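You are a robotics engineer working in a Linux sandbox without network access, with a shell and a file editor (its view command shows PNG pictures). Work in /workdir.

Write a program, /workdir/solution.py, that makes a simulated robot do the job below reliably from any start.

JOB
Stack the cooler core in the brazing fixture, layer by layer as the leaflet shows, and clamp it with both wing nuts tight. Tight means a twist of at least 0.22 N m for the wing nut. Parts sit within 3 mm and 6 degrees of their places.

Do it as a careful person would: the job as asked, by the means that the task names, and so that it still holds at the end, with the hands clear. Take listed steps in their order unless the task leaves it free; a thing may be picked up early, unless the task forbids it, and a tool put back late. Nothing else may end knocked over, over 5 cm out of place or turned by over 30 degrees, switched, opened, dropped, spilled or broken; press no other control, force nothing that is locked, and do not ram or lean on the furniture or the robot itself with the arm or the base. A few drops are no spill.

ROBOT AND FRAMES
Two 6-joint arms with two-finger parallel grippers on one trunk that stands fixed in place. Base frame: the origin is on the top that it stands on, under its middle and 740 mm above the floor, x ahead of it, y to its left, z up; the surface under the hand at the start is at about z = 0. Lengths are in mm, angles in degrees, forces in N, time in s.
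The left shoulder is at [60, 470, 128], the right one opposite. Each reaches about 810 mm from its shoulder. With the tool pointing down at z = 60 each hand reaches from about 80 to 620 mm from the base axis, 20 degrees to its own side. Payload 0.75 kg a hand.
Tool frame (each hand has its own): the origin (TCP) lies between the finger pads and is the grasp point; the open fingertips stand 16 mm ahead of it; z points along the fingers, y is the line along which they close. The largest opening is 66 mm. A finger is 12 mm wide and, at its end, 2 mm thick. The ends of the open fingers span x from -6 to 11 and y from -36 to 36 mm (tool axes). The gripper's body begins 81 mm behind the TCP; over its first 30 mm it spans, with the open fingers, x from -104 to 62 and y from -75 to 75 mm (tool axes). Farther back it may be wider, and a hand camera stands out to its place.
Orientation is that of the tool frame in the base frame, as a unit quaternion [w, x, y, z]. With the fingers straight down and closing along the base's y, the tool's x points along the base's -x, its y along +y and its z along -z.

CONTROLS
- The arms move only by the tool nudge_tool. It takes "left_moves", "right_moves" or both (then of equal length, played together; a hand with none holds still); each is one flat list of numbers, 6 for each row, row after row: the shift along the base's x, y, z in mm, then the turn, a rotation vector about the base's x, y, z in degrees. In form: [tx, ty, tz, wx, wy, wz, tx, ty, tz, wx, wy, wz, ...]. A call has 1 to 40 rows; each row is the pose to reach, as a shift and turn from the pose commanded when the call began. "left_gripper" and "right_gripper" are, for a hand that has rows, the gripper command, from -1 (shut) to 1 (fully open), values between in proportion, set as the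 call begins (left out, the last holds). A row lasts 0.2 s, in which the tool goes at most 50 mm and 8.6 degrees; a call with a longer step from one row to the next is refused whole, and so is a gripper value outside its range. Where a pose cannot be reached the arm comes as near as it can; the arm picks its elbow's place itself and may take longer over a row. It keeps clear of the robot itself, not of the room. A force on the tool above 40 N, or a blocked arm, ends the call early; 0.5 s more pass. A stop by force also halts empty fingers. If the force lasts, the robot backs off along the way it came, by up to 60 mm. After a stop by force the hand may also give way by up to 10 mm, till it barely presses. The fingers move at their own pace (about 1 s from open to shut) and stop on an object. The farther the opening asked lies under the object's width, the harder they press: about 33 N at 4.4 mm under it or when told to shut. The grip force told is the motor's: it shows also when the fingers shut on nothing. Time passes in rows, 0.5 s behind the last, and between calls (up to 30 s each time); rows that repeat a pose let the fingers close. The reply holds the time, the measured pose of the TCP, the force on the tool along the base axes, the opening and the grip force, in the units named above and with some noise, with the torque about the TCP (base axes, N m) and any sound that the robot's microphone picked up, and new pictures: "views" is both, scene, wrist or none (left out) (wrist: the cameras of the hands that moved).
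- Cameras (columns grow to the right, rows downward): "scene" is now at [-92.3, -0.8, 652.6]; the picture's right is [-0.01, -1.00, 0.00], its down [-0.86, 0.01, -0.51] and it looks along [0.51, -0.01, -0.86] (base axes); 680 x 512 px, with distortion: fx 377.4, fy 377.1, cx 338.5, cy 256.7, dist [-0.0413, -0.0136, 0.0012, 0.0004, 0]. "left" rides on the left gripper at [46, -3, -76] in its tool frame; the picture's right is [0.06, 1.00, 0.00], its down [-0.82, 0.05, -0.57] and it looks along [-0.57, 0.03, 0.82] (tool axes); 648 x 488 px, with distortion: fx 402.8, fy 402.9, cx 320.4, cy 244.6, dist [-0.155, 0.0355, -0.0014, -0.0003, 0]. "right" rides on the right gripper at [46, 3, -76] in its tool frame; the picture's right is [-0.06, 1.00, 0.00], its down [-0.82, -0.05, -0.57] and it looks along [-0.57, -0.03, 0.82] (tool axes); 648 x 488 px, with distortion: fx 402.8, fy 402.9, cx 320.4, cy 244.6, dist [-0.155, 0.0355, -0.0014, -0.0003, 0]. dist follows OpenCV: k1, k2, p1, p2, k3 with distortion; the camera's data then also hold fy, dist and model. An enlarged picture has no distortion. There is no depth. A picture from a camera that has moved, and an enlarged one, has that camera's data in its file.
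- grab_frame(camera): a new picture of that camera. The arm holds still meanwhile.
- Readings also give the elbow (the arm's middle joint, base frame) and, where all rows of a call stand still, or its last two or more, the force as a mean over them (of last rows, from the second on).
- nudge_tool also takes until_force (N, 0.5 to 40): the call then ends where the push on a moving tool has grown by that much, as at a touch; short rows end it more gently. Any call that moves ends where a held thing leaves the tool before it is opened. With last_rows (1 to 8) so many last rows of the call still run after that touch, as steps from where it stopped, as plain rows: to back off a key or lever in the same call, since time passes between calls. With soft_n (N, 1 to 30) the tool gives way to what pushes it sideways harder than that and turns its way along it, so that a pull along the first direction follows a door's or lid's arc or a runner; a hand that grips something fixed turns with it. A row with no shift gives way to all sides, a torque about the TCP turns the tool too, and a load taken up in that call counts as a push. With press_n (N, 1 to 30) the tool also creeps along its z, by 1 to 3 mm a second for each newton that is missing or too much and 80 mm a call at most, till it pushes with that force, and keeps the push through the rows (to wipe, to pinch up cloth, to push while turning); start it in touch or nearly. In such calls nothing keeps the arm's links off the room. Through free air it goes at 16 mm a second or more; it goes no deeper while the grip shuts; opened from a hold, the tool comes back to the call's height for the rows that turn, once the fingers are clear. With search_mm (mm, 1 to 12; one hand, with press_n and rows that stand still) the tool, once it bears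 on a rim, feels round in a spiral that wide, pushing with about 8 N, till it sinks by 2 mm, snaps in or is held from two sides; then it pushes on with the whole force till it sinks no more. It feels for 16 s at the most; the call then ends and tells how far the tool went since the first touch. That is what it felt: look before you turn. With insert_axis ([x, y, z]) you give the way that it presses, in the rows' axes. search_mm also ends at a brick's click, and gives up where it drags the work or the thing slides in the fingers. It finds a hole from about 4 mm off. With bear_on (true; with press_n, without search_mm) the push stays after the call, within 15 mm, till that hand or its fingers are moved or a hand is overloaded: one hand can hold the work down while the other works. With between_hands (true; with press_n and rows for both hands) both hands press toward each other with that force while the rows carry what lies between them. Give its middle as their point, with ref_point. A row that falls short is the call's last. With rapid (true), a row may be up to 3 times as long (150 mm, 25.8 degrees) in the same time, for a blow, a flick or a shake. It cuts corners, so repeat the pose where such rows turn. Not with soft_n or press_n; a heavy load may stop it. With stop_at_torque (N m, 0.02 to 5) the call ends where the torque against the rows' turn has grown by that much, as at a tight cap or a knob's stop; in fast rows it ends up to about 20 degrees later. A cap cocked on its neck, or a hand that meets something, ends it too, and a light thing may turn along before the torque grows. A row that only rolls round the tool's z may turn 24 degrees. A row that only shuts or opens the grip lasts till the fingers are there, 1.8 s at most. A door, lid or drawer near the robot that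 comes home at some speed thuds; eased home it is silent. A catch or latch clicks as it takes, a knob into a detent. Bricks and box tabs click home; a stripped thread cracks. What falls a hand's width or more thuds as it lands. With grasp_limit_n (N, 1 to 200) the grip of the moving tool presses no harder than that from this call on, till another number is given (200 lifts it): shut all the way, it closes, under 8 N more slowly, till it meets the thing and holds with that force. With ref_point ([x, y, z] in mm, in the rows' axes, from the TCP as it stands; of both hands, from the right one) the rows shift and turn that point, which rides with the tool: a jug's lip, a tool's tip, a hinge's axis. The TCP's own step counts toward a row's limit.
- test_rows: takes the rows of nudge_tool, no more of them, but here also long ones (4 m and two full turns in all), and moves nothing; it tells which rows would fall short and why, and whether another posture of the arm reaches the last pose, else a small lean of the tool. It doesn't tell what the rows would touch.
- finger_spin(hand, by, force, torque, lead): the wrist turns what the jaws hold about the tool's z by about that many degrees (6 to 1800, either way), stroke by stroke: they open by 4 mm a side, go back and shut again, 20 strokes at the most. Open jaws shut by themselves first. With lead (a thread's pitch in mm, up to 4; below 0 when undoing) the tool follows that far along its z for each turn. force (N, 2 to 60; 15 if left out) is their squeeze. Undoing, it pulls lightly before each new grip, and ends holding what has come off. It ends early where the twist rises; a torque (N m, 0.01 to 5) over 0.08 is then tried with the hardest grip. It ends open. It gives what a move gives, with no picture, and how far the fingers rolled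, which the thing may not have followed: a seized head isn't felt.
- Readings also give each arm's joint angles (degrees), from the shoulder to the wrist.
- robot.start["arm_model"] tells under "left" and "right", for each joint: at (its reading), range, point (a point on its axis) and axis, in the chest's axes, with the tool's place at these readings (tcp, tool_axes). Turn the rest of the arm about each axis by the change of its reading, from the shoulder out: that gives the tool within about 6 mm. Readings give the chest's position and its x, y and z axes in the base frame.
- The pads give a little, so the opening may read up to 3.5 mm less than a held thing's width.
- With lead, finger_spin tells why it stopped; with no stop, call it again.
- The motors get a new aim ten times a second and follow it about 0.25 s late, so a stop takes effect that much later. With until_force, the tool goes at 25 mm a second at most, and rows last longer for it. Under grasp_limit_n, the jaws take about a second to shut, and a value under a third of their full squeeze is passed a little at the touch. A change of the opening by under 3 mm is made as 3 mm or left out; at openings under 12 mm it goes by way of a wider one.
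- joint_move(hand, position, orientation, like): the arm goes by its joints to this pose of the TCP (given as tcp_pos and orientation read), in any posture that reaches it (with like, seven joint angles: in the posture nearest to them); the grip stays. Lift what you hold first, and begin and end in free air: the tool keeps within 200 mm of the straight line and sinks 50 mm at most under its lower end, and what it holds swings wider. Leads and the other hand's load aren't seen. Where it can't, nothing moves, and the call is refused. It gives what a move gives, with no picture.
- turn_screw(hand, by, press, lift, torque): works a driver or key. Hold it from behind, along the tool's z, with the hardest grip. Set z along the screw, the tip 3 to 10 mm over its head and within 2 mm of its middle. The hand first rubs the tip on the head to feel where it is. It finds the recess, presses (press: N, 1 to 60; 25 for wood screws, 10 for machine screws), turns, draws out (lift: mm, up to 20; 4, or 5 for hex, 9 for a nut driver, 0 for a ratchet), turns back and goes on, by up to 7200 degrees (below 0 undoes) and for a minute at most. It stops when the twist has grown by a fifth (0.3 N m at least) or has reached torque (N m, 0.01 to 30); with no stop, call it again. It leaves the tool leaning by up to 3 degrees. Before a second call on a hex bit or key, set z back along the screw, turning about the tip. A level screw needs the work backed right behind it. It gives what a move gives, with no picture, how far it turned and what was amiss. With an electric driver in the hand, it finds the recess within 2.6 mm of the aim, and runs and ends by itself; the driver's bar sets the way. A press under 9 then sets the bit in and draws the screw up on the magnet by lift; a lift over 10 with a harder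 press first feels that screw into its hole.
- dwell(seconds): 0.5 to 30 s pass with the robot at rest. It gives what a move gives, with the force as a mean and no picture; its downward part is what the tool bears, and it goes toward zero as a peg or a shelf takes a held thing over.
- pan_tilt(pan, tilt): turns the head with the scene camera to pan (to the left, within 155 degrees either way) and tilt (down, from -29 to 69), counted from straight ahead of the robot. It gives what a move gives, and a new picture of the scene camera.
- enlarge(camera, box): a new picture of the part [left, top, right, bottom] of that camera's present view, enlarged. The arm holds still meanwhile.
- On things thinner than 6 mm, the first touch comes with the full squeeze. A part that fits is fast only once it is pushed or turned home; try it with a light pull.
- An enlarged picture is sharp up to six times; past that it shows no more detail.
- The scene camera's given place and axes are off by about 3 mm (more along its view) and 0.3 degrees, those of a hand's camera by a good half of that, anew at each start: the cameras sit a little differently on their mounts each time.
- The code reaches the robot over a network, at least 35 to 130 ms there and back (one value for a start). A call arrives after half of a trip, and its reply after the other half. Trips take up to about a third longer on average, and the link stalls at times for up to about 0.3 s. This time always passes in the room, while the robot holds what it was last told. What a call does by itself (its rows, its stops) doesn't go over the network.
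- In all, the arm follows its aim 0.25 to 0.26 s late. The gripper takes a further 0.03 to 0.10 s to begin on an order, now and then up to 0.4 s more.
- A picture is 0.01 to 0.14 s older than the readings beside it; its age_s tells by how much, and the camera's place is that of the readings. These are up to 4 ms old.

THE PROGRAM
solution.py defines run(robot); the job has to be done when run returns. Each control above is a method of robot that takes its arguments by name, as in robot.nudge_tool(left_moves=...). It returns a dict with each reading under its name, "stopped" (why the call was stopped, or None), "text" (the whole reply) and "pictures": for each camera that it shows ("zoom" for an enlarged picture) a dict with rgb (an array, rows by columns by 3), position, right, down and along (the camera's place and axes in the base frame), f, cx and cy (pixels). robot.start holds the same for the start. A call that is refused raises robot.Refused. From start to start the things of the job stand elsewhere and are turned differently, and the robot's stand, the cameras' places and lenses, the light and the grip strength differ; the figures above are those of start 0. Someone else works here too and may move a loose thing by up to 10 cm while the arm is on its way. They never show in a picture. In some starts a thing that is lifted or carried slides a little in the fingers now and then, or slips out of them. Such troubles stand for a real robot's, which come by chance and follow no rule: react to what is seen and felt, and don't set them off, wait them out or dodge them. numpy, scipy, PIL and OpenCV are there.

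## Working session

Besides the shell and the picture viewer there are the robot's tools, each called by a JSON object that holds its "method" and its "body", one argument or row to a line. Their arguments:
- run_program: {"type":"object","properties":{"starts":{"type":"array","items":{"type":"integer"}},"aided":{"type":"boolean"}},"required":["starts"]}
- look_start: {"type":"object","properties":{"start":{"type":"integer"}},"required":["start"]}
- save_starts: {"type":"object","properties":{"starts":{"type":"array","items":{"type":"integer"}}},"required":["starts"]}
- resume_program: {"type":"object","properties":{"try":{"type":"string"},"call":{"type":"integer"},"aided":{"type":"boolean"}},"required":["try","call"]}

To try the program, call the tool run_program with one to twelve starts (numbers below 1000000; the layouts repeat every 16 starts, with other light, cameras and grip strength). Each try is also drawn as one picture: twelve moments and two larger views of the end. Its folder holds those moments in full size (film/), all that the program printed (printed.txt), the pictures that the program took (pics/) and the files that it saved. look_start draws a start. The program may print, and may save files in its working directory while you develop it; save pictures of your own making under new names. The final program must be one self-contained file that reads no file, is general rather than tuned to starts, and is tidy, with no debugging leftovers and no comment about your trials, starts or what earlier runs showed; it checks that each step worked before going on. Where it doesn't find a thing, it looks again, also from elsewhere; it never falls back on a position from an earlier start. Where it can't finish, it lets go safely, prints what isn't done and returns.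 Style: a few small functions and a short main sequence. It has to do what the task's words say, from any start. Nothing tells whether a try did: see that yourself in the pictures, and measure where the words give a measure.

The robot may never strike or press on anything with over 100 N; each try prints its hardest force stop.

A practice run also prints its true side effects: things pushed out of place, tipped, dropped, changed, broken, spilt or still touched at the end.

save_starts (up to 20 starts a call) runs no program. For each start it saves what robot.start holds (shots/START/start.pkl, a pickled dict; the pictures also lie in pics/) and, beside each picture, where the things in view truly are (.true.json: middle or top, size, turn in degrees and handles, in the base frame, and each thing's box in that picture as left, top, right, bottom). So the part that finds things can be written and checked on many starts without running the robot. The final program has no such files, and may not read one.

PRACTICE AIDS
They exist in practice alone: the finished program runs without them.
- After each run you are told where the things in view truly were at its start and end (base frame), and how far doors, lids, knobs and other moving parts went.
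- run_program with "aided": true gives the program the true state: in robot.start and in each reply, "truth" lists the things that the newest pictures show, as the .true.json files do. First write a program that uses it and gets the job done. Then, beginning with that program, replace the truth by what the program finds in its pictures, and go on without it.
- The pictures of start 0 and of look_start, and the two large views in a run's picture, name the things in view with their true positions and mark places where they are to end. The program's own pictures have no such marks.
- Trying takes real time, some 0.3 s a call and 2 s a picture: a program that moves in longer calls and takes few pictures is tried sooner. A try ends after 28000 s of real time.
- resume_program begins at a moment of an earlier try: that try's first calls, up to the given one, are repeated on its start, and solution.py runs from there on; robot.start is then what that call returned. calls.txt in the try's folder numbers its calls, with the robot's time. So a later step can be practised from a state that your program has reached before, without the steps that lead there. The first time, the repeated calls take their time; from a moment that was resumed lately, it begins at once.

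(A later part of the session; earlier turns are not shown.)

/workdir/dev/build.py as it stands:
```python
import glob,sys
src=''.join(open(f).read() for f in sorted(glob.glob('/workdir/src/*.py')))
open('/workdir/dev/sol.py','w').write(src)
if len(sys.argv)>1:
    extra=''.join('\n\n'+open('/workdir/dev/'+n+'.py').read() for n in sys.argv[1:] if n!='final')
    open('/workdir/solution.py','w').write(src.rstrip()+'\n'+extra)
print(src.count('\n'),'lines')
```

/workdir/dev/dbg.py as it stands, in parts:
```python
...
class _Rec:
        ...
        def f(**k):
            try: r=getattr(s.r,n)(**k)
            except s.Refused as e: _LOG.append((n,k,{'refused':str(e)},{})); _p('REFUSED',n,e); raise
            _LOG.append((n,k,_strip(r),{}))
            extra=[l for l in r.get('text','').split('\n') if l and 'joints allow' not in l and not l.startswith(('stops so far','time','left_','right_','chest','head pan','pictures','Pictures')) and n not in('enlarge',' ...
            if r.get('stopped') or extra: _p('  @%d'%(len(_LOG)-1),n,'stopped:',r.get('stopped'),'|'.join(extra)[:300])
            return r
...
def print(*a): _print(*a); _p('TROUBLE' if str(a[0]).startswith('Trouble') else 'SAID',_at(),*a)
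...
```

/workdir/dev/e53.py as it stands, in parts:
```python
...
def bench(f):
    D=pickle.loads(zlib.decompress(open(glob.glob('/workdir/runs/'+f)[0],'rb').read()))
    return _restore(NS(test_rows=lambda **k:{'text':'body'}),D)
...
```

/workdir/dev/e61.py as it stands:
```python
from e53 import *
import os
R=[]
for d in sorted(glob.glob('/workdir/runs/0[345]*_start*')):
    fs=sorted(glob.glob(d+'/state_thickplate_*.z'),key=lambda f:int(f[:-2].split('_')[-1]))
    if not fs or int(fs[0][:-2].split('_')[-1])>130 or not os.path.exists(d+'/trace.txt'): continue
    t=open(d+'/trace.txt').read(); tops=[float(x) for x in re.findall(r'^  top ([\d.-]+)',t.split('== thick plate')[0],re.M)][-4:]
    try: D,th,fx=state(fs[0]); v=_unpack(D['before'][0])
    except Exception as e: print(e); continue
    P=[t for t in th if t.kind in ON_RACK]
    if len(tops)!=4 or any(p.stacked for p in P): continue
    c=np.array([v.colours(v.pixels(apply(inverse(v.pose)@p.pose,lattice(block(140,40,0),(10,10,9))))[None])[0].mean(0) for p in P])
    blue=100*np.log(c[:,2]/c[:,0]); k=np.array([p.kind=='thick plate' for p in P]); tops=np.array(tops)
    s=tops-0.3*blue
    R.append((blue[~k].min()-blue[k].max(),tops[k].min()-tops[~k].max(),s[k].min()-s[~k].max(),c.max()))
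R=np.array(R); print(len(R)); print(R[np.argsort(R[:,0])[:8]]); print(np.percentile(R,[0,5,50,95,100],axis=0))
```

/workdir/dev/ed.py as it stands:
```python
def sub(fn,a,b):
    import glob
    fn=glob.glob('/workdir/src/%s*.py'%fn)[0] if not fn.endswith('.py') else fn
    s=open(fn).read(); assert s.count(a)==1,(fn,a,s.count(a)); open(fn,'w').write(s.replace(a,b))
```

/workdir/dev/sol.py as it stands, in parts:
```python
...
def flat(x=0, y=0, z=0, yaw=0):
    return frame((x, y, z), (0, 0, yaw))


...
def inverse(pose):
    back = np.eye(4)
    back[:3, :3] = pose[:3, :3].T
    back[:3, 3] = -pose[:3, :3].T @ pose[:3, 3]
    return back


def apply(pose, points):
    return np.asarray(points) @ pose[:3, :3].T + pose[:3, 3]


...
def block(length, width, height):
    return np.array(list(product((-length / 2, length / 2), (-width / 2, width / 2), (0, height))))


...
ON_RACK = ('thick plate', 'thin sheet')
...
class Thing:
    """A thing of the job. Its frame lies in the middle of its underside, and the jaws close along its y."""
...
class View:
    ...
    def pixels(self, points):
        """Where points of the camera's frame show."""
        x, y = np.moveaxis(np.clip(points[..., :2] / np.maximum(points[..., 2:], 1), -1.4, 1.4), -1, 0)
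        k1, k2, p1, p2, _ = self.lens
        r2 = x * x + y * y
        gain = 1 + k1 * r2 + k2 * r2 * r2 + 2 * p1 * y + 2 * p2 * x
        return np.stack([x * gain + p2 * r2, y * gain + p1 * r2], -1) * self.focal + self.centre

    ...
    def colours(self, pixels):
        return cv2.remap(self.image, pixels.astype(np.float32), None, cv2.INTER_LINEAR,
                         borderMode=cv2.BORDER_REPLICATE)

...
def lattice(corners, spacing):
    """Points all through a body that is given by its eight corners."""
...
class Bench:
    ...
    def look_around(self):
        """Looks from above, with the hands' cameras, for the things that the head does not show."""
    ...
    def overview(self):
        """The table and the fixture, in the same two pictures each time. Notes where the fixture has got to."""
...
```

```bash
cd /workdir/dev; sed -i 's/^from e53 import \*/from e53 import *\nfrom e34 import _unpack/; s/or any(p.stacked for p in P): continue/or any(p.stacked for p in P): print(len(tops)); continue/' e61.py; sed -i "s#/workdir/runs/0\[345\]\*_start\*#/workdir/runs/0[345]?_start*#" e61.py; python3 - <<'E'
import glob
d='/workdir/runs/057_start282'
fs=sorted(glob.glob(d+'/state_thickplate_*.z'),key=lambda f:int(f[:-2].split('_')[-1])); print(fs[0])
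E
python3 e61.py 2>&1 | tail -20
```

```text
/workdir/runs/057_start282/state_thickplate_80.z
90
[[  1.82   2.1    2.65 191.6 ]
 [  1.99   2.4    3.   113.16]
 [  2.17   2.1    2.75 192.18]
 [  2.19   2.5    3.16 231.02]
 [  2.3    2.     2.77 205.87]
 [  2.34   2.3    3.43 137.04]
 [  2.34   1.6    4.25 129.68]
 [  2.44   2.3    4.13 129.66]]
[[  1.82   0.8    2.27 106.78]
 [  2.32   1.2    2.56 117.87]
 [  3.41   2.2    3.65 157.54]
 [  4.37   2.75   4.33 230.82]
 [  6.98   3.     5.2  249.66]]
```

```bash
cd /workdir/dev; python3 - <<'E'
from ed import sub
sub('70','''    """Tells the thick plates from the thin sheets by how high their tops lie on the rack."""
''','''    """Tells the thick plates from the thin sheets, whose tops lie lower on the rack and are more bluish."""
''')
sub('70','''    for kind, k in zip(sorted(plate.kind for plate in plates), np.argsort(tops)[::-1]):
        plates[k].kind, plates[k].sure = kind, True
    bench.before = bench.overview()
''','''    bench.before = bench.overview()
    blues = [bench.before[0].blueness(apply(plate.pose, lattice(block(140, 40, 0), (10, 10, 10)))) for plate in plates]
    for kind, k in zip(sorted(plate.kind for plate in plates), np.argsort(np.multiply(blues, 50) - tops)):
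        plates[k].kind, plates[k].sure = kind, True
''')
sub('30','''    def cover(self''','''    def blueness(self, points):
        red, _, blue = self.colours(self.pixels(apply(inverse(self.pose), points))[None])[0].mean(0)
        return np.log(blue / red)

    def cover(self''')
sub('20',"'thin sheet': (-7, 12, 0.35)","'thin sheet': (-7, 20, 0.35)")
sub('10','import minimize','import linear_sum_assignment, minimize')
sub('90','''def recover(bench):''','''def keep_kinds(known, things):
    """Gives the plates that were found anew the kinds of those lost ones that lay nearest."""
    lost, found = ([plate for plate in these if plate.kind in ON_RACK and plate not in those]
                   for these, those in ((known, things), (things, known)))
    distances = [np.sum((old.pose - new.pose)[:2, 3] ** 2) for old, new in product(lost, found)]
    for old, new in zip(*linear_sum_assignment(np.reshape(distances, (len(lost), len(found))))):
        found[new].kind = lost[old].kind


def recover(bench):''')
sub('90','''        bench.look_around()
        for thing in known''','''        bench.look_around()
        keep_kinds(known, bench.things)
        for thing in known''')
E
python3 build.py; python3 - <<'E'
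from sol import *
a=[Thing('thick plate',flat(100)),Thing('thin sheet',flat(185)),Thing('thin sheet',flat(270))]
b=[Thing('thin sheet',flat(110)),a[1],Thing('thick plate',flat(280))]
keep_kinds(a,b); print([t.kind for t in b]); keep_kinds(a,a); keep_kinds(a,a[:1]); keep_kinds(a[:1],a)
E
sed -n '/^def recover/,/^def persist/p' ../src/90_main.py
```

```text
1964 lines
['thick plate', 'thin sheet', 'thin sheet']
def recover(bench):
    """Clears the hands and finds out anew where everything lies."""
    withdraw(bench)
    for thing in bench.things:
        if thing.astray:
            track_down(bench, thing)
    if bench.fixture:
        known = bench.things
        bench.overview()
        bench.survey()
        bench.look_around()
        keep_kinds(known, bench.things)
        for thing in known if bench.before else ():
            if thing not in bench.things and thing.kind in missing(bench.things):
                bench.vacate(thing)
                track_down(bench, thing)
                thing.astray = True
                bench.things.append(thing)


def persist(bench, step, *details):
```

```bash
cd /workdir/dev; sed -i 's/np.multiply(blues, 50)/np.multiply(blues, 30)/' ../src/70_handling.py; ls ../runs/057_start280 | grep -v -E "^fit|^state" ; ls ../runs/057_start280/film | head -30; ls ../runs/057_start280/pics | tail -4
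```

```text
calls.txt
film
film.png
log.pkl
pics
printed.txt
solution.py
trace.txt
00_0s.png
01_90s.png
02_188s.png
03_346s.png
04_577s.png
05_783s.png
06_1028s.png
07_1306s.png
08_1479s.png
09_1646s.png
10_1837s.png
11_1951s.png
994_zoom.json
994_zoom.png
999_left.json
999_left.png
```

```bash
cd /workdir/dev; python3 build.py dbg x0
```

```text
1964 lines
```

{"method": "run_program", "body": {
  "starts": [288,289,290,291,292,293,294,295,296,297,298,299]
}}

```text
start 288: the program ran to its end; ended at 1965 s after 946 calls; force stops 0; side effects: none; picture: runs/058_start288/film.png
truly, at the start (base frame, mm): thick side plate middle [502.0, -165.0, 15.0], turned -90.0 degrees; short bar middle [570.0, -140.0, 5.0], turned 46.0 degrees; short bar middle [128.0, -176.0, 5.0], turned -37.0 degrees; wide fin middle [321.0, 310.0, 5.0], turned -93.0 degrees; thin parting sheet middle [417.0, -165.0, 13.0], turned -90.0 degrees; long bar middle [513.0, 241.0, 5.0], turned -87.0 degrees; long bar middle [474.0, 468.0, 5.0], turned 2.0 degrees; narrow fin middle [423.0, 344.0, 5.0], turned -109.0 degrees; thin parting sheet middle [332.0, -165.0, 13.0], turned -90.0 degrees; short bar middle [260.0, 240.0, 5.0], turned 16.0 degrees; short bar middle [414.0, 182.0, 5.0], turned -53.0 degrees; wide fin middle [119.0, 282.0, 5.0], turned -96.0 degrees; thick side plate middle [247.0, -165.0, 15.0], turned -90.0 degrees; graphite block middle [404.0, 48.0, 5.0], turned -90.0 degrees; pressure bar middle [499.0, 44.0, 5.0], turned -80.0 degrees; wing nut middle [387.0, -440.0, 10.0], turned 47.0 degrees
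truly, at the end (base frame, mm): thick side plate middle [259.0, 70.0, 52.0], turned 90.0 degrees; short bar middle [261.0, 145.0, 45.0], turned 90.0 degrees; wide fin middle [261.0, 69.0, 45.0], turned 90.0 degrees; thin parting sheet middle [260.0, 69.0, 39.0], turned 90.0 degrees; long bar middle [238.0, 70.0, 33.0], turned -90.0 degrees; thin parting sheet middle [260.0, 69.0, 28.0], turned 90.0 degrees; short bar middle [261.0, 144.0, 22.0], turned 90.0 degrees; wide fin middle [261.0, 69.0, 22.0], turned 90.0 degrees; thick side plate middle [261.0, 70.0, 14.0], turned 90.0 degrees; graphite block middle [259.0, 70.0, 60.0], turned 90.0 degrees; pressure bar middle [260.0, 70.0, 70.0], turned 90.0 degrees; wing nut middle [260.0, 155.0, 85.0], turned -168.0 degrees; wing nut middle [260.0, -15.0, 85.0], turned 71.0 degrees; short threaded boss middle [245.0, 540.0, 12.0], turned 0.0 degrees; star knob middle [320.0, 540.0, 14.0], turned 0.0 degrees; foot plate middle [245.0, 622.0, 8.0], turned -90.0 degrees
The core is stacked and both wing nuts are tight.
calls 947 real 1870 s

start 289: the program ran to its end; ended at 1191 s after 616 calls; force stops 5, the hardest at 57 N; side effects: none; picture: runs/058_start289/film.png
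truly, at the start (base frame, mm): thick side plate middle [452.0, -215.0, 15.0], turned -90.0 degrees; short bar middle [378.0, -417.0, 5.0], turned 61.0 degrees; short bar middle [297.0, -396.0, 5.0], turned -128.0 degrees; wide fin middle [288.0, 302.0, 5.0], turned -83.0 degrees; thin parting sheet middle [367.0, -215.0, 13.0], turned -90.0 degrees; long bar middle [519.0, 333.0, 5.0], turned -152.0 degrees; long bar middle [438.0, 163.0, 5.0], turned -90.0 degrees; narrow fin middle [378.0, 288.0, 5.0], turned -94.0 degrees; thin parting sheet middle [282.0, -215.0, 13.0], turned -90.0 degrees; short bar middle [477.0, -94.0, 5.0], turned 65.0 degrees; short bar middle [400.0, -62.0, 5.0], turned 101.0 degrees; wide fin middle [145.0, 271.0, 5.0], turned -171.0 degrees; thick side plate middle [197.0, -215.0, 15.0], turned -90.0 degrees; graphite block middle [359.0, 52.0, 5.0], turned -80.0 degrees; pressure bar middle [505.0, 88.0, 5.0], turned 110.0 degrees; wing nut middle [431.0, -340.0, 10.0], turned 50.0 degrees
truly, at the end (base frame, mm): thick side plate middle [452.0, -215.0, 15.0], turned -90.0 degrees; short bar middle [210.0, -54.0, 45.0], turned 90.0 degrees; short bar middle [297.0, -396.0, 5.0], turned -128.0 degrees; wide fin middle [240.0, 366.0, 5.0], turned -83.0 degrees; thin parting sheet middle [209.0, 20.0, 39.0], turned 90.0 degrees; long bar middle [188.0, 20.0, 33.0], turned 90.0 degrees; thin parting sheet middle [209.0, 21.0, 28.0], turned 90.0 degrees; wide fin middle [210.0, 19.0, 22.0], turned 90.0 degrees; thick side plate middle [209.0, 21.0, 15.0], turned 90.0 degrees; graphite block middle [359.0, 52.0, 5.0], turned -80.0 degrees; pressure bar middle [505.0, 88.0, 5.0], turned 110.0 degrees; wing nut middle [431.0, -340.0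, 10.0], turned 50.0 degrees; wing nut middle [540.0, -196.0, 10.0], turned -41.0 degrees; star knob middle [270.0, 490.0, 14.0], turned 0.0 degrees; short threaded boss middle [195.0, 490.0, 12.0], turned 0.0 degrees; foot plate middle [195.0, 572.0, 8.0], turned -90.0 degrees
Trouble: the wide fin is not where it was.
Trouble: the left arm was stopped: stopped in row 9 (left hand): the force on the tool passed its limit at 40 N (the readings are from after the stop); the commanded pose is now the measured one.
Trouble: the left arm was stopped: stopped in row 8 (left hand): the force on the tool passed its limit at 45 N (the readings are from after the stop); the commanded pose is now the measured one.
Trouble: the left hand met something 32 mm too early.
Trouble: the left arm was stopped: stopped in row 8 (left hand): the force on the tool passed its limit at 57 N (the readings are from after the stop); the commanded pose is now the measured one.
Trouble: the left arm was stopped: stopped in row 7 (left hand): the force on the tool passed its limit at 55 N (the readings are from after the stop); the commanded pose is now the measured one.
Trouble: the left hand met something 31 mm too early.
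Trouble: the left arm was stopped: stopped in row 6 (left hand): the force on the tool passed its limit at 46 N (the readings are from after the stop); the commanded pose is now the measured one.
Trouble: the wide fin is not where it was.
Giving up. Not done: lay a wide fin in layer 6; lay a short bar in layer 6; lay a thick plate in layer 7; lay a graphite block in layer 8; lay a pressure bar in layer 9; put the right wing nut on; put the left wing nut on; run the right wing nut down; tighten the left wing nut; tighten the right wing nut; check the left wing nut again.
calls 617 real 1063 s

start 290: the program ran to its end; ended at 1941 s after 1022 calls; force stops 0; side effects: none; picture: runs/058_start290/film.png
truly, at the start (base frame, mm): thick side plate middle [504.0, -233.0, 15.0], turned -85.0 degrees; short bar middle [78.0, -349.0, 5.0], turned -14.0 degrees; short bar middle [286.0, -401.0, 5.0], turned 139.0 degrees; wide fin middle [323.0, 276.0, 5.0], turned 95.0 degrees; thin parting sheet middle [420.0, -241.0, 13.0], turned -85.0 degrees; long bar middle [592.0, 223.0, 5.0], turned -108.0 degrees; long bar middle [181.0, 284.0, 5.0], turned -125.0 degrees; narrow fin middle [440.0, 222.0, 5.0], turned -87.0 degrees; thin parting sheet middle [335.0, -249.0, 13.0], turned -85.0 degrees; short bar middle [339.0, 13.0, 5.0], turned 19.0 degrees; short bar middle [555.0, 58.0, 5.0], turned 111.0 degrees; wide fin middle [93.0, 117.0, 5.0], turned 9.0 degrees; thick side plate middle [250.0, -256.0, 15.0], turned -85.0 degrees; graphite block middle [436.0, -19.0, 5.0], turned -62.0 degrees; pressure bar middle [111.0, -77.0, 5.0], turned 91.0 degrees; wing nut middle [454.0, -361.0, 10.0], turned -150.0 degrees
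truly, at the end (base frame, mm): thick side plate middle [260.0, -29.0, 52.0], turned 90.0 degrees; wide fin middle [261.0, -30.0, 45.0], turned -90.0 degrees; thin parting sheet middle [260.0, -29.0, 28.0], turned 89.0 degrees; long bar middle [238.0, -30.0, 33.0], turned -90.0 degrees; long bar middle [283.0, -30.0, 33.0], turned -90.0 degrees; narrow fin middle [262.0, -31.0, 33.0], turned 90.0 degrees; thin parting sheet middle [260.0, -31.0, 39.0], turned 90.0 degrees; short bar middle [261.0, 45.0, 22.0], turned 90.0 degrees; short bar middle [260.0, 45.0, 45.0], turned 90.0 degrees; wide fin middle [261.0, -31.0, 22.0], turned -90.0 degrees; thick side plate middle [260.0, -30.0, 14.0], turned 90.0 degrees; graphite block middle [260.0, -31.0, 60.0], turned -90.0 degrees; pressure bar middle [260.0, -30.0, 70.0], turned -90.0 degrees; wing nut middle [260.0, -115.0, 85.0], turned 25.0 degrees; wing nut middle [260.0, 55.0, 85.0], turned -165.0 degrees; foot plate middle [245.0, 522.0, 8.0], turned -90.0 degrees
Trouble: the thick plate slipped out of the right hand.
Trouble: the wing nut does not show between the fingers.
The core is stacked and both wing nuts are tight.
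calls 1023 real 2091 s

start 291: the program ran to its end; ended at 2141 s after 1034 calls; force stops 0; side effects: none; picture: runs/058_start291/film.png
truly, at the start (base frame, mm): thick side plate middle [535.0, -147.0, 15.0], turned -82.0 degrees; short bar middle [478.0, -330.0, 5.0], turned -129.0 degrees; short bar middle [281.0, -352.0, 5.0], turned -155.0 degrees; wide fin middle [423.0, 132.0, 5.0], turned -98.0 degrees; thin parting sheet middle [451.0, -159.0, 13.0], turned -82.0 degrees; long bar middle [493.0, 300.0, 5.0], turned 95.0 degrees; long bar middle [460.0, 305.0, 5.0], turned -90.0 degrees; narrow fin middle [352.0, 362.0, 5.0], turned 35.0 degrees; thin parting sheet middle [367.0, -172.0, 13.0], turned -82.0 degrees; short bar middle [183.0, -302.0, 5.0], turned -87.0 degrees; short bar middle [381.0, -21.0, 5.0], turned -84.0 degrees; wide fin middle [106.0, 304.0, 5.0], turned 134.0 degrees; thick side plate middle [283.0, -185.0, 15.0], turned -82.0 degrees; graphite block middle [555.0, 159.0, 5.0], turned 88.0 degrees; pressure bar middle [496.0, 70.0, 5.0], turned -90.0 degrees; wing nut middle [361.0, -308.0, 10.0], turned -4.0 degrees
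truly, at the end (base frame, mm): thick side plate middle [259.0, 70.0, 52.0], turned -90.0 degrees; short bar middle [259.0, 145.0, 45.0], turned 90.0 degrees; wide fin middle [260.0, 69.0, 22.0], turned 90.0 degrees; thin parting sheet middle [259.0, 71.0, 39.0], turned 90.0 degrees; long bar middle [237.0, 69.0, 33.0], turned 90.0 degrees; thin parting sheet middle [259.0, 71.0, 28.0], turned 90.0 degrees; short bar middle [259.0, 144.0, 22.0], turned -90.0 degrees; wide fin middle [259.0, 69.0, 45.0], turned 90.0 degrees; thick side plate middle [260.0, 71.0, 14.0], turned 90.0 degrees; graphite block middle [260.0, 69.0, 60.0], turned 90.0 degrees; pressure bar middle [259.0, 71.0, 70.0], turned -90.0 degrees; wing nut middle [260.0, -15.0, 85.0], turned -170.0 degrees; wing nut middle [259.0, 155.0, 85.0], turned -168.0 degrees; short threaded boss middle [245.0, 540.0, 12.0], turned 0.0 degrees; star knob middle [320.0, 540.0, 14.0], turned 0.0 degrees; foot plate middle [245.0, 622.0, 8.0], turned -90.0 degrees
Trouble: the short bar is not where it was.
The core is stacked and both wing nuts are tight.
calls 1035 real 2057 s

start 292: the program ran to its end; ended at 2104 s after 1031 calls; force stops 0; side effects: none; picture: runs/058_start292/film.png
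truly, at the start (base frame, mm): thick side plate middle [395.0, -172.0, 15.0], turned -94.0 degrees; short bar middle [371.0, -355.0, 5.0], turned -47.0 degrees; short bar middle [320.0, -293.0, 5.0], turned -81.0 degrees; wide fin middle [224.0, 379.0, 5.0], turned -101.0 degrees; thin parting sheet middle [311.0, -165.0, 13.0], turned -94.0 degrees; long bar middle [607.0, 332.0, 5.0], turned -151.0 degrees; long bar middle [410.0, 204.0, 5.0], turned -2.0 degrees; narrow fin middle [406.0, 346.0, 5.0], turned 91.0 degrees; thin parting sheet middle [226.0, -159.0, 13.0], turned -94.0 degrees; short bar middle [477.0, 335.0, 5.0], turned 47.0 degrees; short bar middle [119.0, -6.0, 5.0], turned -58.0 degrees; wide fin middle [152.0, 233.0, 5.0], turned -177.0 degrees; thick side plate middle [141.0, -152.0, 15.0], turned -94.0 degrees; graphite block middle [390.0, 79.0, 5.0], turned -111.0 degrees; pressure bar middle [490.0, 39.0, 5.0], turned -87.0 degrees; wing nut middle [460.0, -324.0, 10.0], turned -68.0 degrees
truly, at the end (base frame, mm): thick side plate middle [260.0, 68.0, 52.0], turned 89.0 degrees; wide fin middle [260.0, 68.0, 45.0], turned -90.0 degrees; thin parting sheet middle [260.0, 70.0, 39.0], turned 90.0 degrees; long bar middle [239.0, 70.0, 33.0], turned -90.0 degrees; thin parting sheet middle [261.0, 70.0, 28.0], turned 90.0 degrees; short bar middle [261.0, 144.0, 22.0], turned -90.0 degrees; short bar middle [260.0, 145.0, 45.0], turned 89.0 degrees; wide fin middle [261.0, 68.0, 22.0], turned 90.0 degrees; thick side plate middle [260.0, 69.0, 14.0], turned 90.0 degrees; graphite block middle [261.0, 68.0, 60.0], turned 90.0 degrees; pressure bar middle [260.0, 70.0, 70.0], turned 90.0 degrees; wing nut middle [260.0, -16.0,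 85.0], turned -112.0 degrees; wing nut middle [260.0, 154.0, 85.0], turned 17.0 degrees; short threaded boss middle [245.0, 540.0, 12.0], turned 0.0 degrees; star knob middle [320.0, 540.0, 14.0], turned 0.0 degrees; foot plate middle [245.0, 622.0, 8.0], turned -90.0 degrees
Trouble: the long bar is not where it was.
Trouble: the long bar is not where it was.
Trouble: the long bar is not where it was.
The core is stacked and both wing nuts are tight.
calls 1032 real 2015 s

start 293: the program ran to its end; ended at 2294 s after 1153 calls; force stops 0; side effects: none; picture: runs/058_start293/film.png
truly, at the start (base frame, mm): thick side plate middle [564.0, -285.0, 15.0], turned -95.0 degrees; short bar middle [321.0, -383.0, 5.0], turned 76.0 degrees; short bar middle [79.0, -344.0, 5.0], turned -161.0 degrees; wide fin middle [311.0, 142.0, 5.0], turned -170.0 degrees; thin parting sheet middle [479.0, -278.0, 13.0], turned -95.0 degrees; long bar middle [572.0, 230.0, 5.0], turned -116.0 degrees; long bar middle [455.0, 229.0, 5.0], turned -106.0 degrees; narrow fin middle [380.0, 284.0, 5.0], turned -78.0 degrees; thin parting sheet middle [395.0, -270.0, 13.0], turned -95.0 degrees; short bar middle [106.0, 118.0, 5.0], turned 52.0 degrees; short bar middle [156.0, -85.0, 5.0], turned 54.0 degrees; wide fin middle [133.0, 301.0, 5.0], turned 18.0 degrees; thick side plate middle [310.0, -263.0, 15.0], turned -95.0 degrees; graphite block middle [389.0, -29.0, 5.0], turned -85.0 degrees; pressure bar middle [507.0, -60.0, 5.0], turned -97.0 degrees; wing nut middle [224.0, -350.0, 10.0], turned -117.0 degrees
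truly, at the end (base frame, mm): thick side plate middle [259.0, -30.0, 52.0], turned -90.0 degrees; short bar middle [260.0, 45.0, 45.0], turned 90.0 degrees; wide fin middle [261.0, -31.0, 45.0], turned 90.0 degrees; thin parting sheet middle [260.0, -31.0, 39.0], turned 90.0 degrees; long bar middle [239.0, -30.0, 33.0], turned 90.0 degrees; thin parting sheet middle [260.0, -30.0, 28.0], turned 90.0 degrees; short bar middle [261.0, 46.0, 22.0], turned -90.0 degrees; wide fin middle [261.0, -30.0, 22.0], turned -90.0 degrees; thick side plate middle [261.0, -30.0, 14.0], turned 90.0 degrees; graphite block middle [260.0, -30.0, 60.0], turned 90.0 degrees; pressure bar middle [260.0, -31.0, 70.0], turned -90.0 degrees; wing nut middle [260.0, 55.0, 85.0], turned -176.0 degrees; wing nut middle [260.0, -115.0, 85.0], turned -171.0 degrees; foot plate middle [245.0, 522.0, 8.0], turned -90.0 degrees; short threaded boss middle [245.0, 440.0, 12.0], turned 0.0 degrees; star knob middle [320.0, 440.0, 14.0], turned 0.0 degrees
Trouble: the short bar is not where it was.
Trouble: the wide fin slipped out of the left hand.
Trouble: the right hand met something 24 mm too early.
Trouble: the right hand met something 24 mm too early.
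Trouble: the wing nut does not sit on its stud.
The core is stacked and both wing nuts are tight.
calls 1154 real 2265 s

start 294: the program ran to its end; ended at 2110 s after 1650 calls; force stops 0; side effects: none; picture: runs/058_start294/film.png
truly, at the start (base frame, mm): thick side plate middle [510.0, -206.0, 15.0], turned -92.0 degrees; short bar middle [523.0, 34.0, 5.0], turned -99.0 degrees; short bar middle [458.0, 39.0, 5.0], turned -176.0 degrees; wide fin middle [310.0, 337.0, 5.0], turned -78.0 degrees; thin parting sheet middle [425.0, -203.0, 13.0], turned -92.0 degrees; long bar middle [460.0, 278.0, 5.0], turned -87.0 degrees; long bar middle [550.0, 178.0, 5.0], turned 85.0 degrees; narrow fin middle [397.0, 341.0, 5.0], turned -87.0 degrees; thin parting sheet middle [340.0, -200.0, 13.0], turned -92.0 degrees; short bar middle [163.0, 253.0, 5.0], turned 60.0 degrees; short bar middle [169.0, 68.0, 5.0], turned 9.0 degrees; wide fin middle [205.0, 420.0, 5.0], turned 72.0 degrees; thick side plate middle [255.0, -197.0, 15.0], turned -92.0 degrees; graphite block middle [417.0, 121.0, 5.0], turned 2.0 degrees; pressure bar middle [604.0, 197.0, 5.0], turned 92.0 degrees; wing nut middle [248.0, -330.0, 10.0], turned -178.0 degrees
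truly, at the end (base frame, mm): thick side plate middle [260.0, 69.0, 52.0], turned 90.0 degrees; short bar middle [262.0, 145.0, 45.0], turned -90.0 degrees; wide fin middle [261.0, 69.0, 22.0], turned 90.0 degrees; thin parting sheet middle [260.0, 70.0, 39.0], turned 90.0 degrees; long bar middle [283.0, 70.0, 33.0], turned 90.0 degrees; long bar middle [238.0, 70.0, 33.0], turned -90.0 degrees; narrow fin middle [262.0, 69.0, 33.0], turned 90.0 degrees; thin parting sheet middle [260.0, 71.0, 28.0], turned 90.0 degrees; short bar middle [261.0, 145.0, 22.0], turned -90.0 degrees; wide fin middle [261.0, 69.0, 45.0], turned -90.0 degrees; thick side plate middle [260.0, 70.0, 14.0], turned 90.0 degrees; graphite block middle [260.0, 69.0, 60.0], turned -90.0 degrees; pressure bar middle [260.0, 70.0, 70.0], turned -90.0 degrees; wing nut middle [260.0, -15.0, 85.0], turned 15.0 degrees; wing nut middle [261.0, 155.0, 85.0], turned 62.0 degrees; short threaded boss middle [245.0, 540.0, 12.0], turned 0.0 degrees
The core is stacked and both wing nuts are tight.
calls 1651 real 2159 s

start 295: the program ran to its end; ended at 2279 s after 1059 calls; force stops 0; side effects: none; picture: runs/058_start295/film.png
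truly, at the start (base frame, mm): thick side plate middle [436.0, -130.0, 15.0], turned -83.0 degrees; short bar middle [284.0, -291.0, 5.0], turned 142.0 degrees; short bar middle [323.0, -364.0, 5.0], turned -121.0 degrees; wide fin middle [322.0, 294.0, 5.0], turned -98.0 degrees; thin parting sheet middle [352.0, -139.0, 13.0], turned -83.0 degrees; long bar middle [529.0, 326.0, 5.0], turned 120.0 degrees; long bar middle [446.0, 318.0, 5.0], turned 92.0 degrees; narrow fin middle [400.0, 296.0, 5.0], turned -88.0 degrees; thin parting sheet middle [268.0, -149.0, 13.0], turned -83.0 degrees; short bar middle [429.0, -2.0, 5.0], turned 88.0 degrees; short bar middle [547.0, 211.0, 5.0], turned 2.0 degrees; wide fin middle [160.0, 264.0, 5.0], turned -3.0 degrees; thick side plate middle [183.0, -159.0, 15.0], turned -83.0 degrees; graphite block middle [377.0, 108.0, 5.0], turned -103.0 degrees; pressure bar middle [487.0, 91.0, 5.0], turned -89.0 degrees; wing nut middle [559.0, -355.0, 10.0], turned 47.0 degrees
truly, at the end (base frame, mm): thick side plate middle [260.0, 69.0, 52.0], turned 90.0 degrees; short bar middle [261.0, 144.0, 45.0], turned -90.0 degrees; wide fin middle [261.0, 69.0, 22.0], turned 90.0 degrees; thin parting sheet middle [260.0, 70.0, 39.0], turned 90.0 degrees; long bar middle [238.0, 69.0, 33.0], turned -90.0 degrees; thin parting sheet middle [260.0, 70.0, 28.0], turned 90.0 degrees; short bar middle [260.0, 145.0, 22.0], turned 90.0 degrees; wide fin middle [261.0, 69.0, 45.0], turned 90.0 degrees; thick side plate middle [260.0, 69.0, 14.0], turned 90.0 degrees; graphite block middle [261.0, 70.0, 60.0], turned 90.0 degrees; pressure bar middle [260.0, 70.0, 70.0], turned -90.0 degrees; wing nut middle [260.0, 155.0, 85.0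], turned -172.0 degrees; wing nut middle [260.0, -15.0, 85.0], turned 79.0 degrees; short threaded boss middle [245.0, 540.0, 12.0], turned 0.0 degrees; star knob middle [320.0, 540.0, 14.0], turned 0.0 degrees; foot plate middle [245.0, 622.0, 8.0], turned -90.0 degrees
Trouble: the pressure bar slipped out of the left hand.
Trouble: the wing nut does not sit on its stud.
The core is stacked and both wing nuts are tight.
calls 1060 real 2212 s

start 296: the program ran to its end; ended at 1484 s after 748 calls; force stops 5, the hardest at 47 N; side effects: none; picture: runs/058_start296/film.png
truly, at the start (base frame, mm): thick side plate middle [487.0, -229.0, 15.0], turned -92.0 degrees; short bar middle [482.0, -388.0, 5.0], turned -148.0 degrees; short bar middle [434.0, -110.0, 5.0], turned 81.0 degrees; wide fin middle [315.0, 281.0, 5.0], turned -73.0 degrees; thin parting sheet middle [402.0, -226.0, 13.0], turned -92.0 degrees; long bar middle [556.0, 219.0, 5.0], turned 117.0 degrees; long bar middle [457.0, 337.0, 5.0], turned 82.0 degrees; narrow fin middle [407.0, 281.0, 5.0], turned -91.0 degrees; thin parting sheet middle [317.0, -224.0, 13.0], turned -92.0 degrees; short bar middle [441.0, 161.0, 5.0], turned -134.0 degrees; short bar middle [272.0, 179.0, 5.0], turned -108.0 degrees; wide fin middle [184.0, 280.0, 5.0], turned 83.0 degrees; thick side plate middle [232.0, -221.0, 15.0], turned -92.0 degrees; graphite block middle [380.0, 39.0, 5.0], turned -104.0 degrees; pressure bar middle [549.0, -18.0, 5.0], turned -122.0 degrees; wing nut middle [224.0, -364.0, 10.0], turned -129.0 degrees
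truly, at the end (base frame, mm): thick side plate middle [237.0, 37.0, 52.0], turned 140.0 degrees; short bar middle [294.0, -12.0, 22.0], turned -40.0 degrees; short bar middle [294.0, -12.0, 45.0], turned 140.0 degrees; wide fin middle [237.0, 36.0, 45.0], turned 140.0 degrees; thin parting sheet middle [236.0, 37.0, 39.0], turned 140.0 degrees; long bar middle [223.0, 19.0, 33.0], turned -40.0 degrees; long bar middle [249.0, 55.0, 33.0], turned -40.0 degrees; narrow fin middle [237.0, 37.0, 33.0], turned 140.0 degrees; thin parting sheet middle [236.0, 37.0, 28.0], turned 139.0 degrees; short bar middle [180.0, 86.0, 45.0], turned 139.0 degrees; short bar middle [179.0, 85.0, 22.0], turned -40.0 degrees; wide fin middle [237.0, 36.0, 22.0], turned -40.0 degrees; thick side plate middle [236.0, 37.0, 15.0], turned 140.0 degrees; graphite block middle [237.0, 37.0, 60.0], turned 139.0 degrees; pressure bar middle [145.0, 0.0, 13.0], turned -88.0 degrees; wing nut middle [224.0, -364.0, 10.0], turned -129.0 degrees
Trouble: the right hand met something 11 mm too early.
Trouble: the pressure bar slipped out of the right hand.
Trouble: the pressure bar slipped out of the left hand.
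Trouble: row 1 steps farther than a row can; nothing moved.
Trouble: the left arm was stopped: stopped in row 2 (left hand): the force on the tool passed its limit at 40 N (the readings are from after the stop); the commanded pose is now the measured one.
Trouble: the left arm was stopped: stopped in row 3 (left hand): the force on the tool passed its limit at 40 N (the readings are from after the stop); the commanded pose is now the measured one.
Trouble: the left arm was stopped: stopped in row 6 (left hand): the force on the tool passed its limit at 40 N (the readings are from after the stop); the commanded pose is now the measured one.
Trouble: the left arm was stopped: stopped in row 7 (left hand): the force on the tool passed its limit at 47 N (the readings are from after the stop); the commanded pose is now the measured one.
Trouble: the fixture is not where it was.
Giving up. Not done: lay a pressure bar in layer 9; put the right wing nut on; put the left wing nut on; run the right wing nut down; tighten the left wing nut; tighten the right wing nut; check the left wing nut again.
calls 749 real 1422 s

start 297: the program ran to its end; ended at 2102 s after 993 calls; force stops 0; side effects: none; picture: runs/058_start297/film.png
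truly, at the start (base frame, mm): thick side plate middle [502.0, -165.0, 15.0], turned -90.0 degrees; short bar middle [370.0, -323.0, 5.0], turned -151.0 degrees; short bar middle [112.0, -254.0, 5.0], turned 74.0 degrees; wide fin middle [294.0, 353.0, 5.0], turned -100.0 degrees; thin parting sheet middle [417.0, -165.0, 13.0], turned -90.0 degrees; long bar middle [531.0, 308.0, 5.0], turned 85.0 degrees; long bar middle [411.0, 198.0, 5.0], turned 179.0 degrees; narrow fin middle [407.0, 337.0, 5.0], turned -80.0 degrees; thin parting sheet middle [332.0, -165.0, 13.0], turned -90.0 degrees; short bar middle [396.0, -53.0, 5.0], turned 151.0 degrees; short bar middle [141.0, 202.0, 5.0], turned -82.0 degrees; wide fin middle [66.0, 301.0, 5.0], turned -68.0 degrees; thick side plate middle [247.0, -165.0, 15.0], turned -90.0 degrees; graphite block middle [406.0, 91.0, 5.0], turned -98.0 degrees; pressure bar middle [540.0, 60.0, 5.0], turned 72.0 degrees; wing nut middle [305.0, -392.0, 10.0], turned -2.0 degrees
truly, at the end (base frame, mm): thick side plate middle [261.0, 70.0, 52.0], turned 90.0 degrees; short bar middle [260.0, 146.0, 45.0], turned 90.0 degrees; wide fin middle [261.0, 69.0, 22.0], turned 90.0 degrees; thin parting sheet middle [260.0, 70.0, 39.0], turned 90.0 degrees; long bar middle [238.0, 71.0, 33.0], turned -90.0 degrees; thin parting sheet middle [260.0, 70.0, 28.0], turned 90.0 degrees; short bar middle [261.0, 145.0, 22.0], turned 90.0 degrees; wide fin middle [261.0, 69.0, 45.0], turned -90.0 degrees; thick side plate middle [260.0, 70.0, 14.0], turned 90.0 degrees; graphite block middle [261.0, 70.0, 60.0], turned 90.0 degrees; pressure bar middle [260.0, 70.0, 70.0], turned 90.0 degrees; wing nut middle [260.0, 155.0, 85.0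], turned -173.0 degrees; wing nut middle [260.0, -15.0, 85.0], turned -165.0 degrees; short threaded boss middle [245.0, 540.0, 12.0], turned 0.0 degrees; star knob middle [320.0, 540.0, 14.0], turned 0.0 degrees; foot plate middle [245.0, 622.0, 8.0], turned -90.0 degrees
Trouble: the short bar is not where it was.
Trouble: the wing nut slipped out of the right hand.
The core is stacked and both wing nuts are tight.
calls 994 real 2024 s

start 298: the program ran to its end; ended at 1971 s after 1005 calls; force stops 0; side effects: none; picture: runs/058_start298/film.png
truly, at the start (base frame, mm): thick side plate middle [391.0, -152.0, 15.0], turned -92.0 degrees; short bar middle [155.0, -358.0, 5.0], turned 15.0 degrees; short bar middle [399.0, -284.0, 5.0], turned -165.0 degrees; wide fin middle [316.0, 278.0, 5.0], turned -104.0 degrees; thin parting sheet middle [306.0, -149.0, 13.0], turned -92.0 degrees; long bar middle [541.0, 395.0, 5.0], turned -69.0 degrees; long bar middle [457.0, 334.0, 5.0], turned -99.0 degrees; narrow fin middle [400.0, 299.0, 5.0], turned -87.0 degrees; thin parting sheet middle [221.0, -145.0, 13.0], turned -92.0 degrees; short bar middle [122.0, 61.0, 5.0], turned -168.0 degrees; short bar middle [335.0, 51.0, 5.0], turned 172.0 degrees; wide fin middle [116.0, 239.0, 5.0], turned 90.0 degrees; thick side plate middle [136.0, -142.0, 15.0], turned -92.0 degrees; graphite block middle [468.0, 72.0, 5.0], turned -98.0 degrees; pressure bar middle [573.0, 118.0, 5.0], turned -107.0 degrees; wing nut middle [474.0, -243.0, 10.0], turned 26.0 degrees
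truly, at the end (base frame, mm): thick side plate middle [260.0, 70.0, 52.0], turned 90.0 degrees; short bar middle [260.0, 145.0, 45.0], turned -90.0 degrees; wide fin middle [261.0, 69.0, 45.0], turned 90.0 degrees; thin parting sheet middle [261.0, 71.0, 39.0], turned 90.0 degrees; long bar middle [238.0, 69.0, 33.0], turned 90.0 degrees; long bar middle [283.0, 70.0, 33.0], turned 90.0 degrees; thin parting sheet middle [261.0, 70.0, 28.0], turned 90.0 degrees; short bar middle [260.0, 146.0, 22.0], turned -90.0 degrees; wide fin middle [261.0, 69.0, 22.0], turned -90.0 degrees; thick side plate middle [261.0, 70.0, 14.0], turned 90.0 degrees; graphite block middle [260.0, 70.0, 60.0], turned 90.0 degrees; pressure bar middle [260.0, 70.0, 70.0], turned -90.0 degrees; wing nut middle [260.0, 155.0, 85.0], turned -106.0 degrees; wing nut middle [260.0, -15.0, 85.0], turned -172.0 degrees; short threaded boss middle [245.0, 540.0, 12.0], turned 0.0 degrees; star knob middle [320.0, 540.0, 14.0], turned 0.0 degrees
The core is stacked and both wing nuts are tight.
calls 1006 real 1894 s

start 299: the program ran to its end; ended at 2114 s after 1012 calls; force stops 0; side effects: none; picture: runs/058_start299/film.png
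truly, at the start (base frame, mm): thick side plate middle [354.0, -220.0, 15.0], turned -86.0 degrees; short bar middle [359.0, -371.0, 5.0], turned 180.0 degrees; short bar middle [559.0, -326.0, 5.0], turned -86.0 degrees; wide fin middle [285.0, 252.0, 5.0], turned -87.0 degrees; thin parting sheet middle [269.0, -225.0, 13.0], turned -86.0 degrees; long bar middle [562.0, 333.0, 5.0], turned 157.0 degrees; long bar middle [538.0, 132.0, 5.0], turned 113.0 degrees; narrow fin middle [374.0, 231.0, 5.0], turned -94.0 degrees; thin parting sheet middle [184.0, -231.0, 13.0], turned -86.0 degrees; short bar middle [200.0, 191.0, 5.0], turned 147.0 degrees; short bar middle [300.0, -7.0, 5.0], turned 144.0 degrees; wide fin middle [56.0, 289.0, 5.0], turned 174.0 degrees; thick side plate middle [99.0, -237.0, 15.0], turned -86.0 degrees; graphite block middle [373.0, 20.0, 5.0], turned -90.0 degrees; pressure bar middle [444.0, 94.0, 5.0], turned -83.0 degrees; wing nut middle [193.0, -382.0, 10.0], turned 163.0 degrees
truly, at the end (base frame, mm): thick side plate middle [210.0, 20.0, 14.0], turned 90.0 degrees; short bar middle [210.0, 95.0, 44.0], turned 90.0 degrees; wide fin middle [210.0, 19.0, 21.0], turned 90.0 degrees; thin parting sheet middle [210.0, 21.0, 39.0], turned 90.0 degrees; long bar middle [188.0, 19.0, 33.0], turned -90.0 degrees; narrow fin middle [212.0, 19.0, 33.0], turned 90.0 degrees; thin parting sheet middle [211.0, 21.0, 27.0], turned 90.0 degrees; short bar middle [211.0, 94.0, 21.0], turned 90.0 degrees; wide fin middle [211.0, 19.0, 44.0], turned 90.0 degrees; thick side plate middle [210.0, 21.0, 52.0], turned 90.0 degrees; graphite block middle [210.0, 20.0, 59.0], turned 90.0 degrees; pressure bar middle [210.0, 20.0, 69.0],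 turned 90.0 degrees; wing nut middle [210.0, 105.0, 84.0], turned -58.0 degrees; wing nut middle [210.0, -65.0, 84.0], turned 134.0 degrees; star knob middle [270.0, 490.0, 14.0], turned 0.0 degrees; short threaded boss middle [195.0, 490.0, 12.0], turned 0.0 degrees
The core is stacked and both wing nuts are tight.
calls 1013 real 2054 s
```

```bash
cd /workdir/runs; n=$(grep -n "TROUBLE" 058_start289/trace.txt | head -1 | cut -d: -f1); sed -n "$((n-8)),$((n+42))p" 058_start289/trace.txt | cut -c1-170; ls 058_start289/state_*
```

```text
  lower z42 [-0.4  0.3  0.7 -0.1  0.  -0.2] @439
  trim z42 [-0.4  0.3  0.7 -0.1  0.  -0.2] @439
  fit 102 @449 stack_part/head short bar q 0.99/85 s 0.99 x [-1.4 -0.1 -0.1 -0.   0.5 -0.1]
== wide fin @449 t920
 take left wide fin [293.2 301.1   0. ] yaw 96 hold [0.  0.  1.5] lean 0 cost 0.0  to [213.   24.4  43.7] @449 t920
  fit 103 @452 take_bearings q 0.00/0 s 0.00 x [0. 0. 0. 0. 0. 0.]
  lower z32 [ 0.2 -0.2  0.9 -0.1  0.   0. ] @453
  fin 104 @454 look_at/hand wide fin False [0. 0. 0. 0. 0. 0.]
TROUBLE @454 t930 Trouble: the wide fin is not where it was.
survey @468 t944 missing []
== wide fin @468 t944
 take left wide fin [657.5 612.1   0. ] yaw -179 hold [10.   0.   1.9] lean 5 cost 1.7  to [213.   24.4  43.7] @468 t944
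  fit 105 @472 take_bearings q 0.00/0 s 0.00 x [0. 0. 0. 0. 0. 0.]
  @473 nudge_tool stopped: stopped in row 9 (left hand): the force on the tool passed its limit at 40 N (the readings are from after the stop); the commanded pose is now 
TROUBLE @473 t962 Trouble: the left arm was stopped: stopped in row 9 (left hand): the force on the tool passed its limit at 40 N (the readings are from after the stop); 
survey @488 t980 missing []
== wide fin @488 t980
 take left wide fin [657.5 612.1   0. ] yaw 1 hold [0.  0.  2.4] lean 10 cost 1.7  to [213.   24.4  43.7] @488 t980
  fit 106 @491 take_bearings q 0.00/0 s 0.00 x [0. 0. 0. 0. 0. 0.]
  @492 nudge_tool stopped: stopped in row 8 (left hand): the force on the tool passed its limit at 45 N (the readings are from after the stop); the commanded pose is now 
TROUBLE @492 t991 Trouble: the left arm was stopped: stopped in row 8 (left hand): the force on the tool passed its limit at 45 N (the readings are from after the stop); 
survey @506 t1003 missing []
== wide fin @506 t1003
 take left wide fin [657.5 612.1   0. ] yaw 1 hold [-10.    0.    2.4] lean 10 cost 1.8  to [213.   24.4  43.7] @506 t1003
  fit 107 @509 take_bearings q 0.00/0 s 0.00 x [0. 0. 0. 0. 0. 0.]
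TROUBLE @510 t1015 Trouble: the left hand met something 32 mm too early.
survey @524 t1027 missing []
== wide fin @524 t1027
 take left wide fin [657.5 612.1   0. ] yaw -179 hold [0.  0.  2.8] lean 15 cost 2.2  to [213.   24.4  43.7] @524 t1027
  fit 108 @528 take_bearings q 0.00/0 s 0.00 x [0. 0. 0. 0. 0. 0.]
  @529 nudge_tool stopped: stopped in row 8 (left hand): the force on the tool passed its limit at 57 N (the readings are from after the stop); the commanded pose is now 
TROUBLE @529 t1044 Trouble: the left arm was stopped: stopped in row 8 (left hand): the force on the tool passed its limit at 57 N (the readings are from after the stop);
survey @544 t1061 missing []
== wide fin @544 t1061
 take left wide fin [657.5 612.1   0. ] yaw -179 hold [-10.    0.    2.8] lean 15 cost 2.9  to [213.   24.4  43.7] @544 t1061
  fit 109 @548 take_bearings q 0.00/0 s 0.00 x [0. 0. 0. 0. 0. 0.]
  @549 nudge_tool stopped: stopped in row 7 (left hand): the force on the tool passed its limit at 55 N (the readings are from after the stop); the commanded pose is now 
TROUBLE @549 t1078 Trouble: the left arm was stopped: stopped in row 7 (left hand): the force on the tool passed its limit at 55 N (the readings are from after the stop);
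survey @564 t1095 missing []
== wide fin @564 t1095
 take left wide fin [657.5 612.1   0. ] yaw -179 hold [10.   0.   2.8] lean 15 cost 2.9  to [213.   24.4  43.7] @564 t1095
  fit 110 @568 take_bearings q 0.00/0 s 0.00 x [0. 0. 0. 0. 0. 0.]
TROUBLE @569 t1112 Trouble: the left hand met something 31 mm too early.
survey @584 t1130 missing []
== wide fin @584 t1130
 take left wide fin [657.5 612.1   0. ] yaw 1 hold [10.   0.   2.8] lean 15 cost 3.0  to [213.   24.4  43.7] @584 t1130
  fit 111 @587 take_bearings q 0.00/0 s 0.00 x [0. 0. 0. 0. 0. 0.]
  @588 nudge_tool stopped: stopped in row 6 (left hand): the force on the tool passed its limit at 46 N (the readings are from after the stop); the commanded pose is now 
TROUBLE @588 t1141 Trouble: the left arm was stopped: stopped in row 6 (left hand): the force on the tool passed its limit at 46 N (the readings are from after the stop);
survey @602 t1153 missing []
== wide fin @602 t1153
058_start289/state_end_616.z
058_start289/state_longbar_272.z
058_start289/state_longbar_341.z
058_start289/state_narrowfin_310.z
058_start289/state_shortbar_120.z
058_start289/state_shortbar_173.z
058_start289/state_shortbar_423.z
058_start289/state_thickplate_80.z
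058_start289/state_thinsheet_232.z
058_start289/state_thinsheet_390.z
058_start289/state_trouble_454.z
058_start289/state_trouble_473.z
058_start289/state_trouble_492.z
058_start289/state_trouble_510.z
058_start289/state_trouble_529.z
058_start289/state_trouble_549.z
058_start289/state_trouble_569.z
058_start289/state_trouble_588.z
058_start289/state_widefin_147.z
058_start289/state_widefin_449.z
058_start289/state_widefin_468.z
058_start289/state_widefin_488.z
058_start289/state_widefin_506.z
058_start289/state_widefin_524.z
058_start289/state_widefin_544.z
058_start289/state_widefin_564.z
058_start289/state_widefin_584.z
058_start289/state_widefin_602.z
```

View /workdir/runs/058_start289/film/10_1124s.png

```text
The path /workdir/runs/058_start289/film/10_1124s.png does not exist. Please provide a valid path.
```

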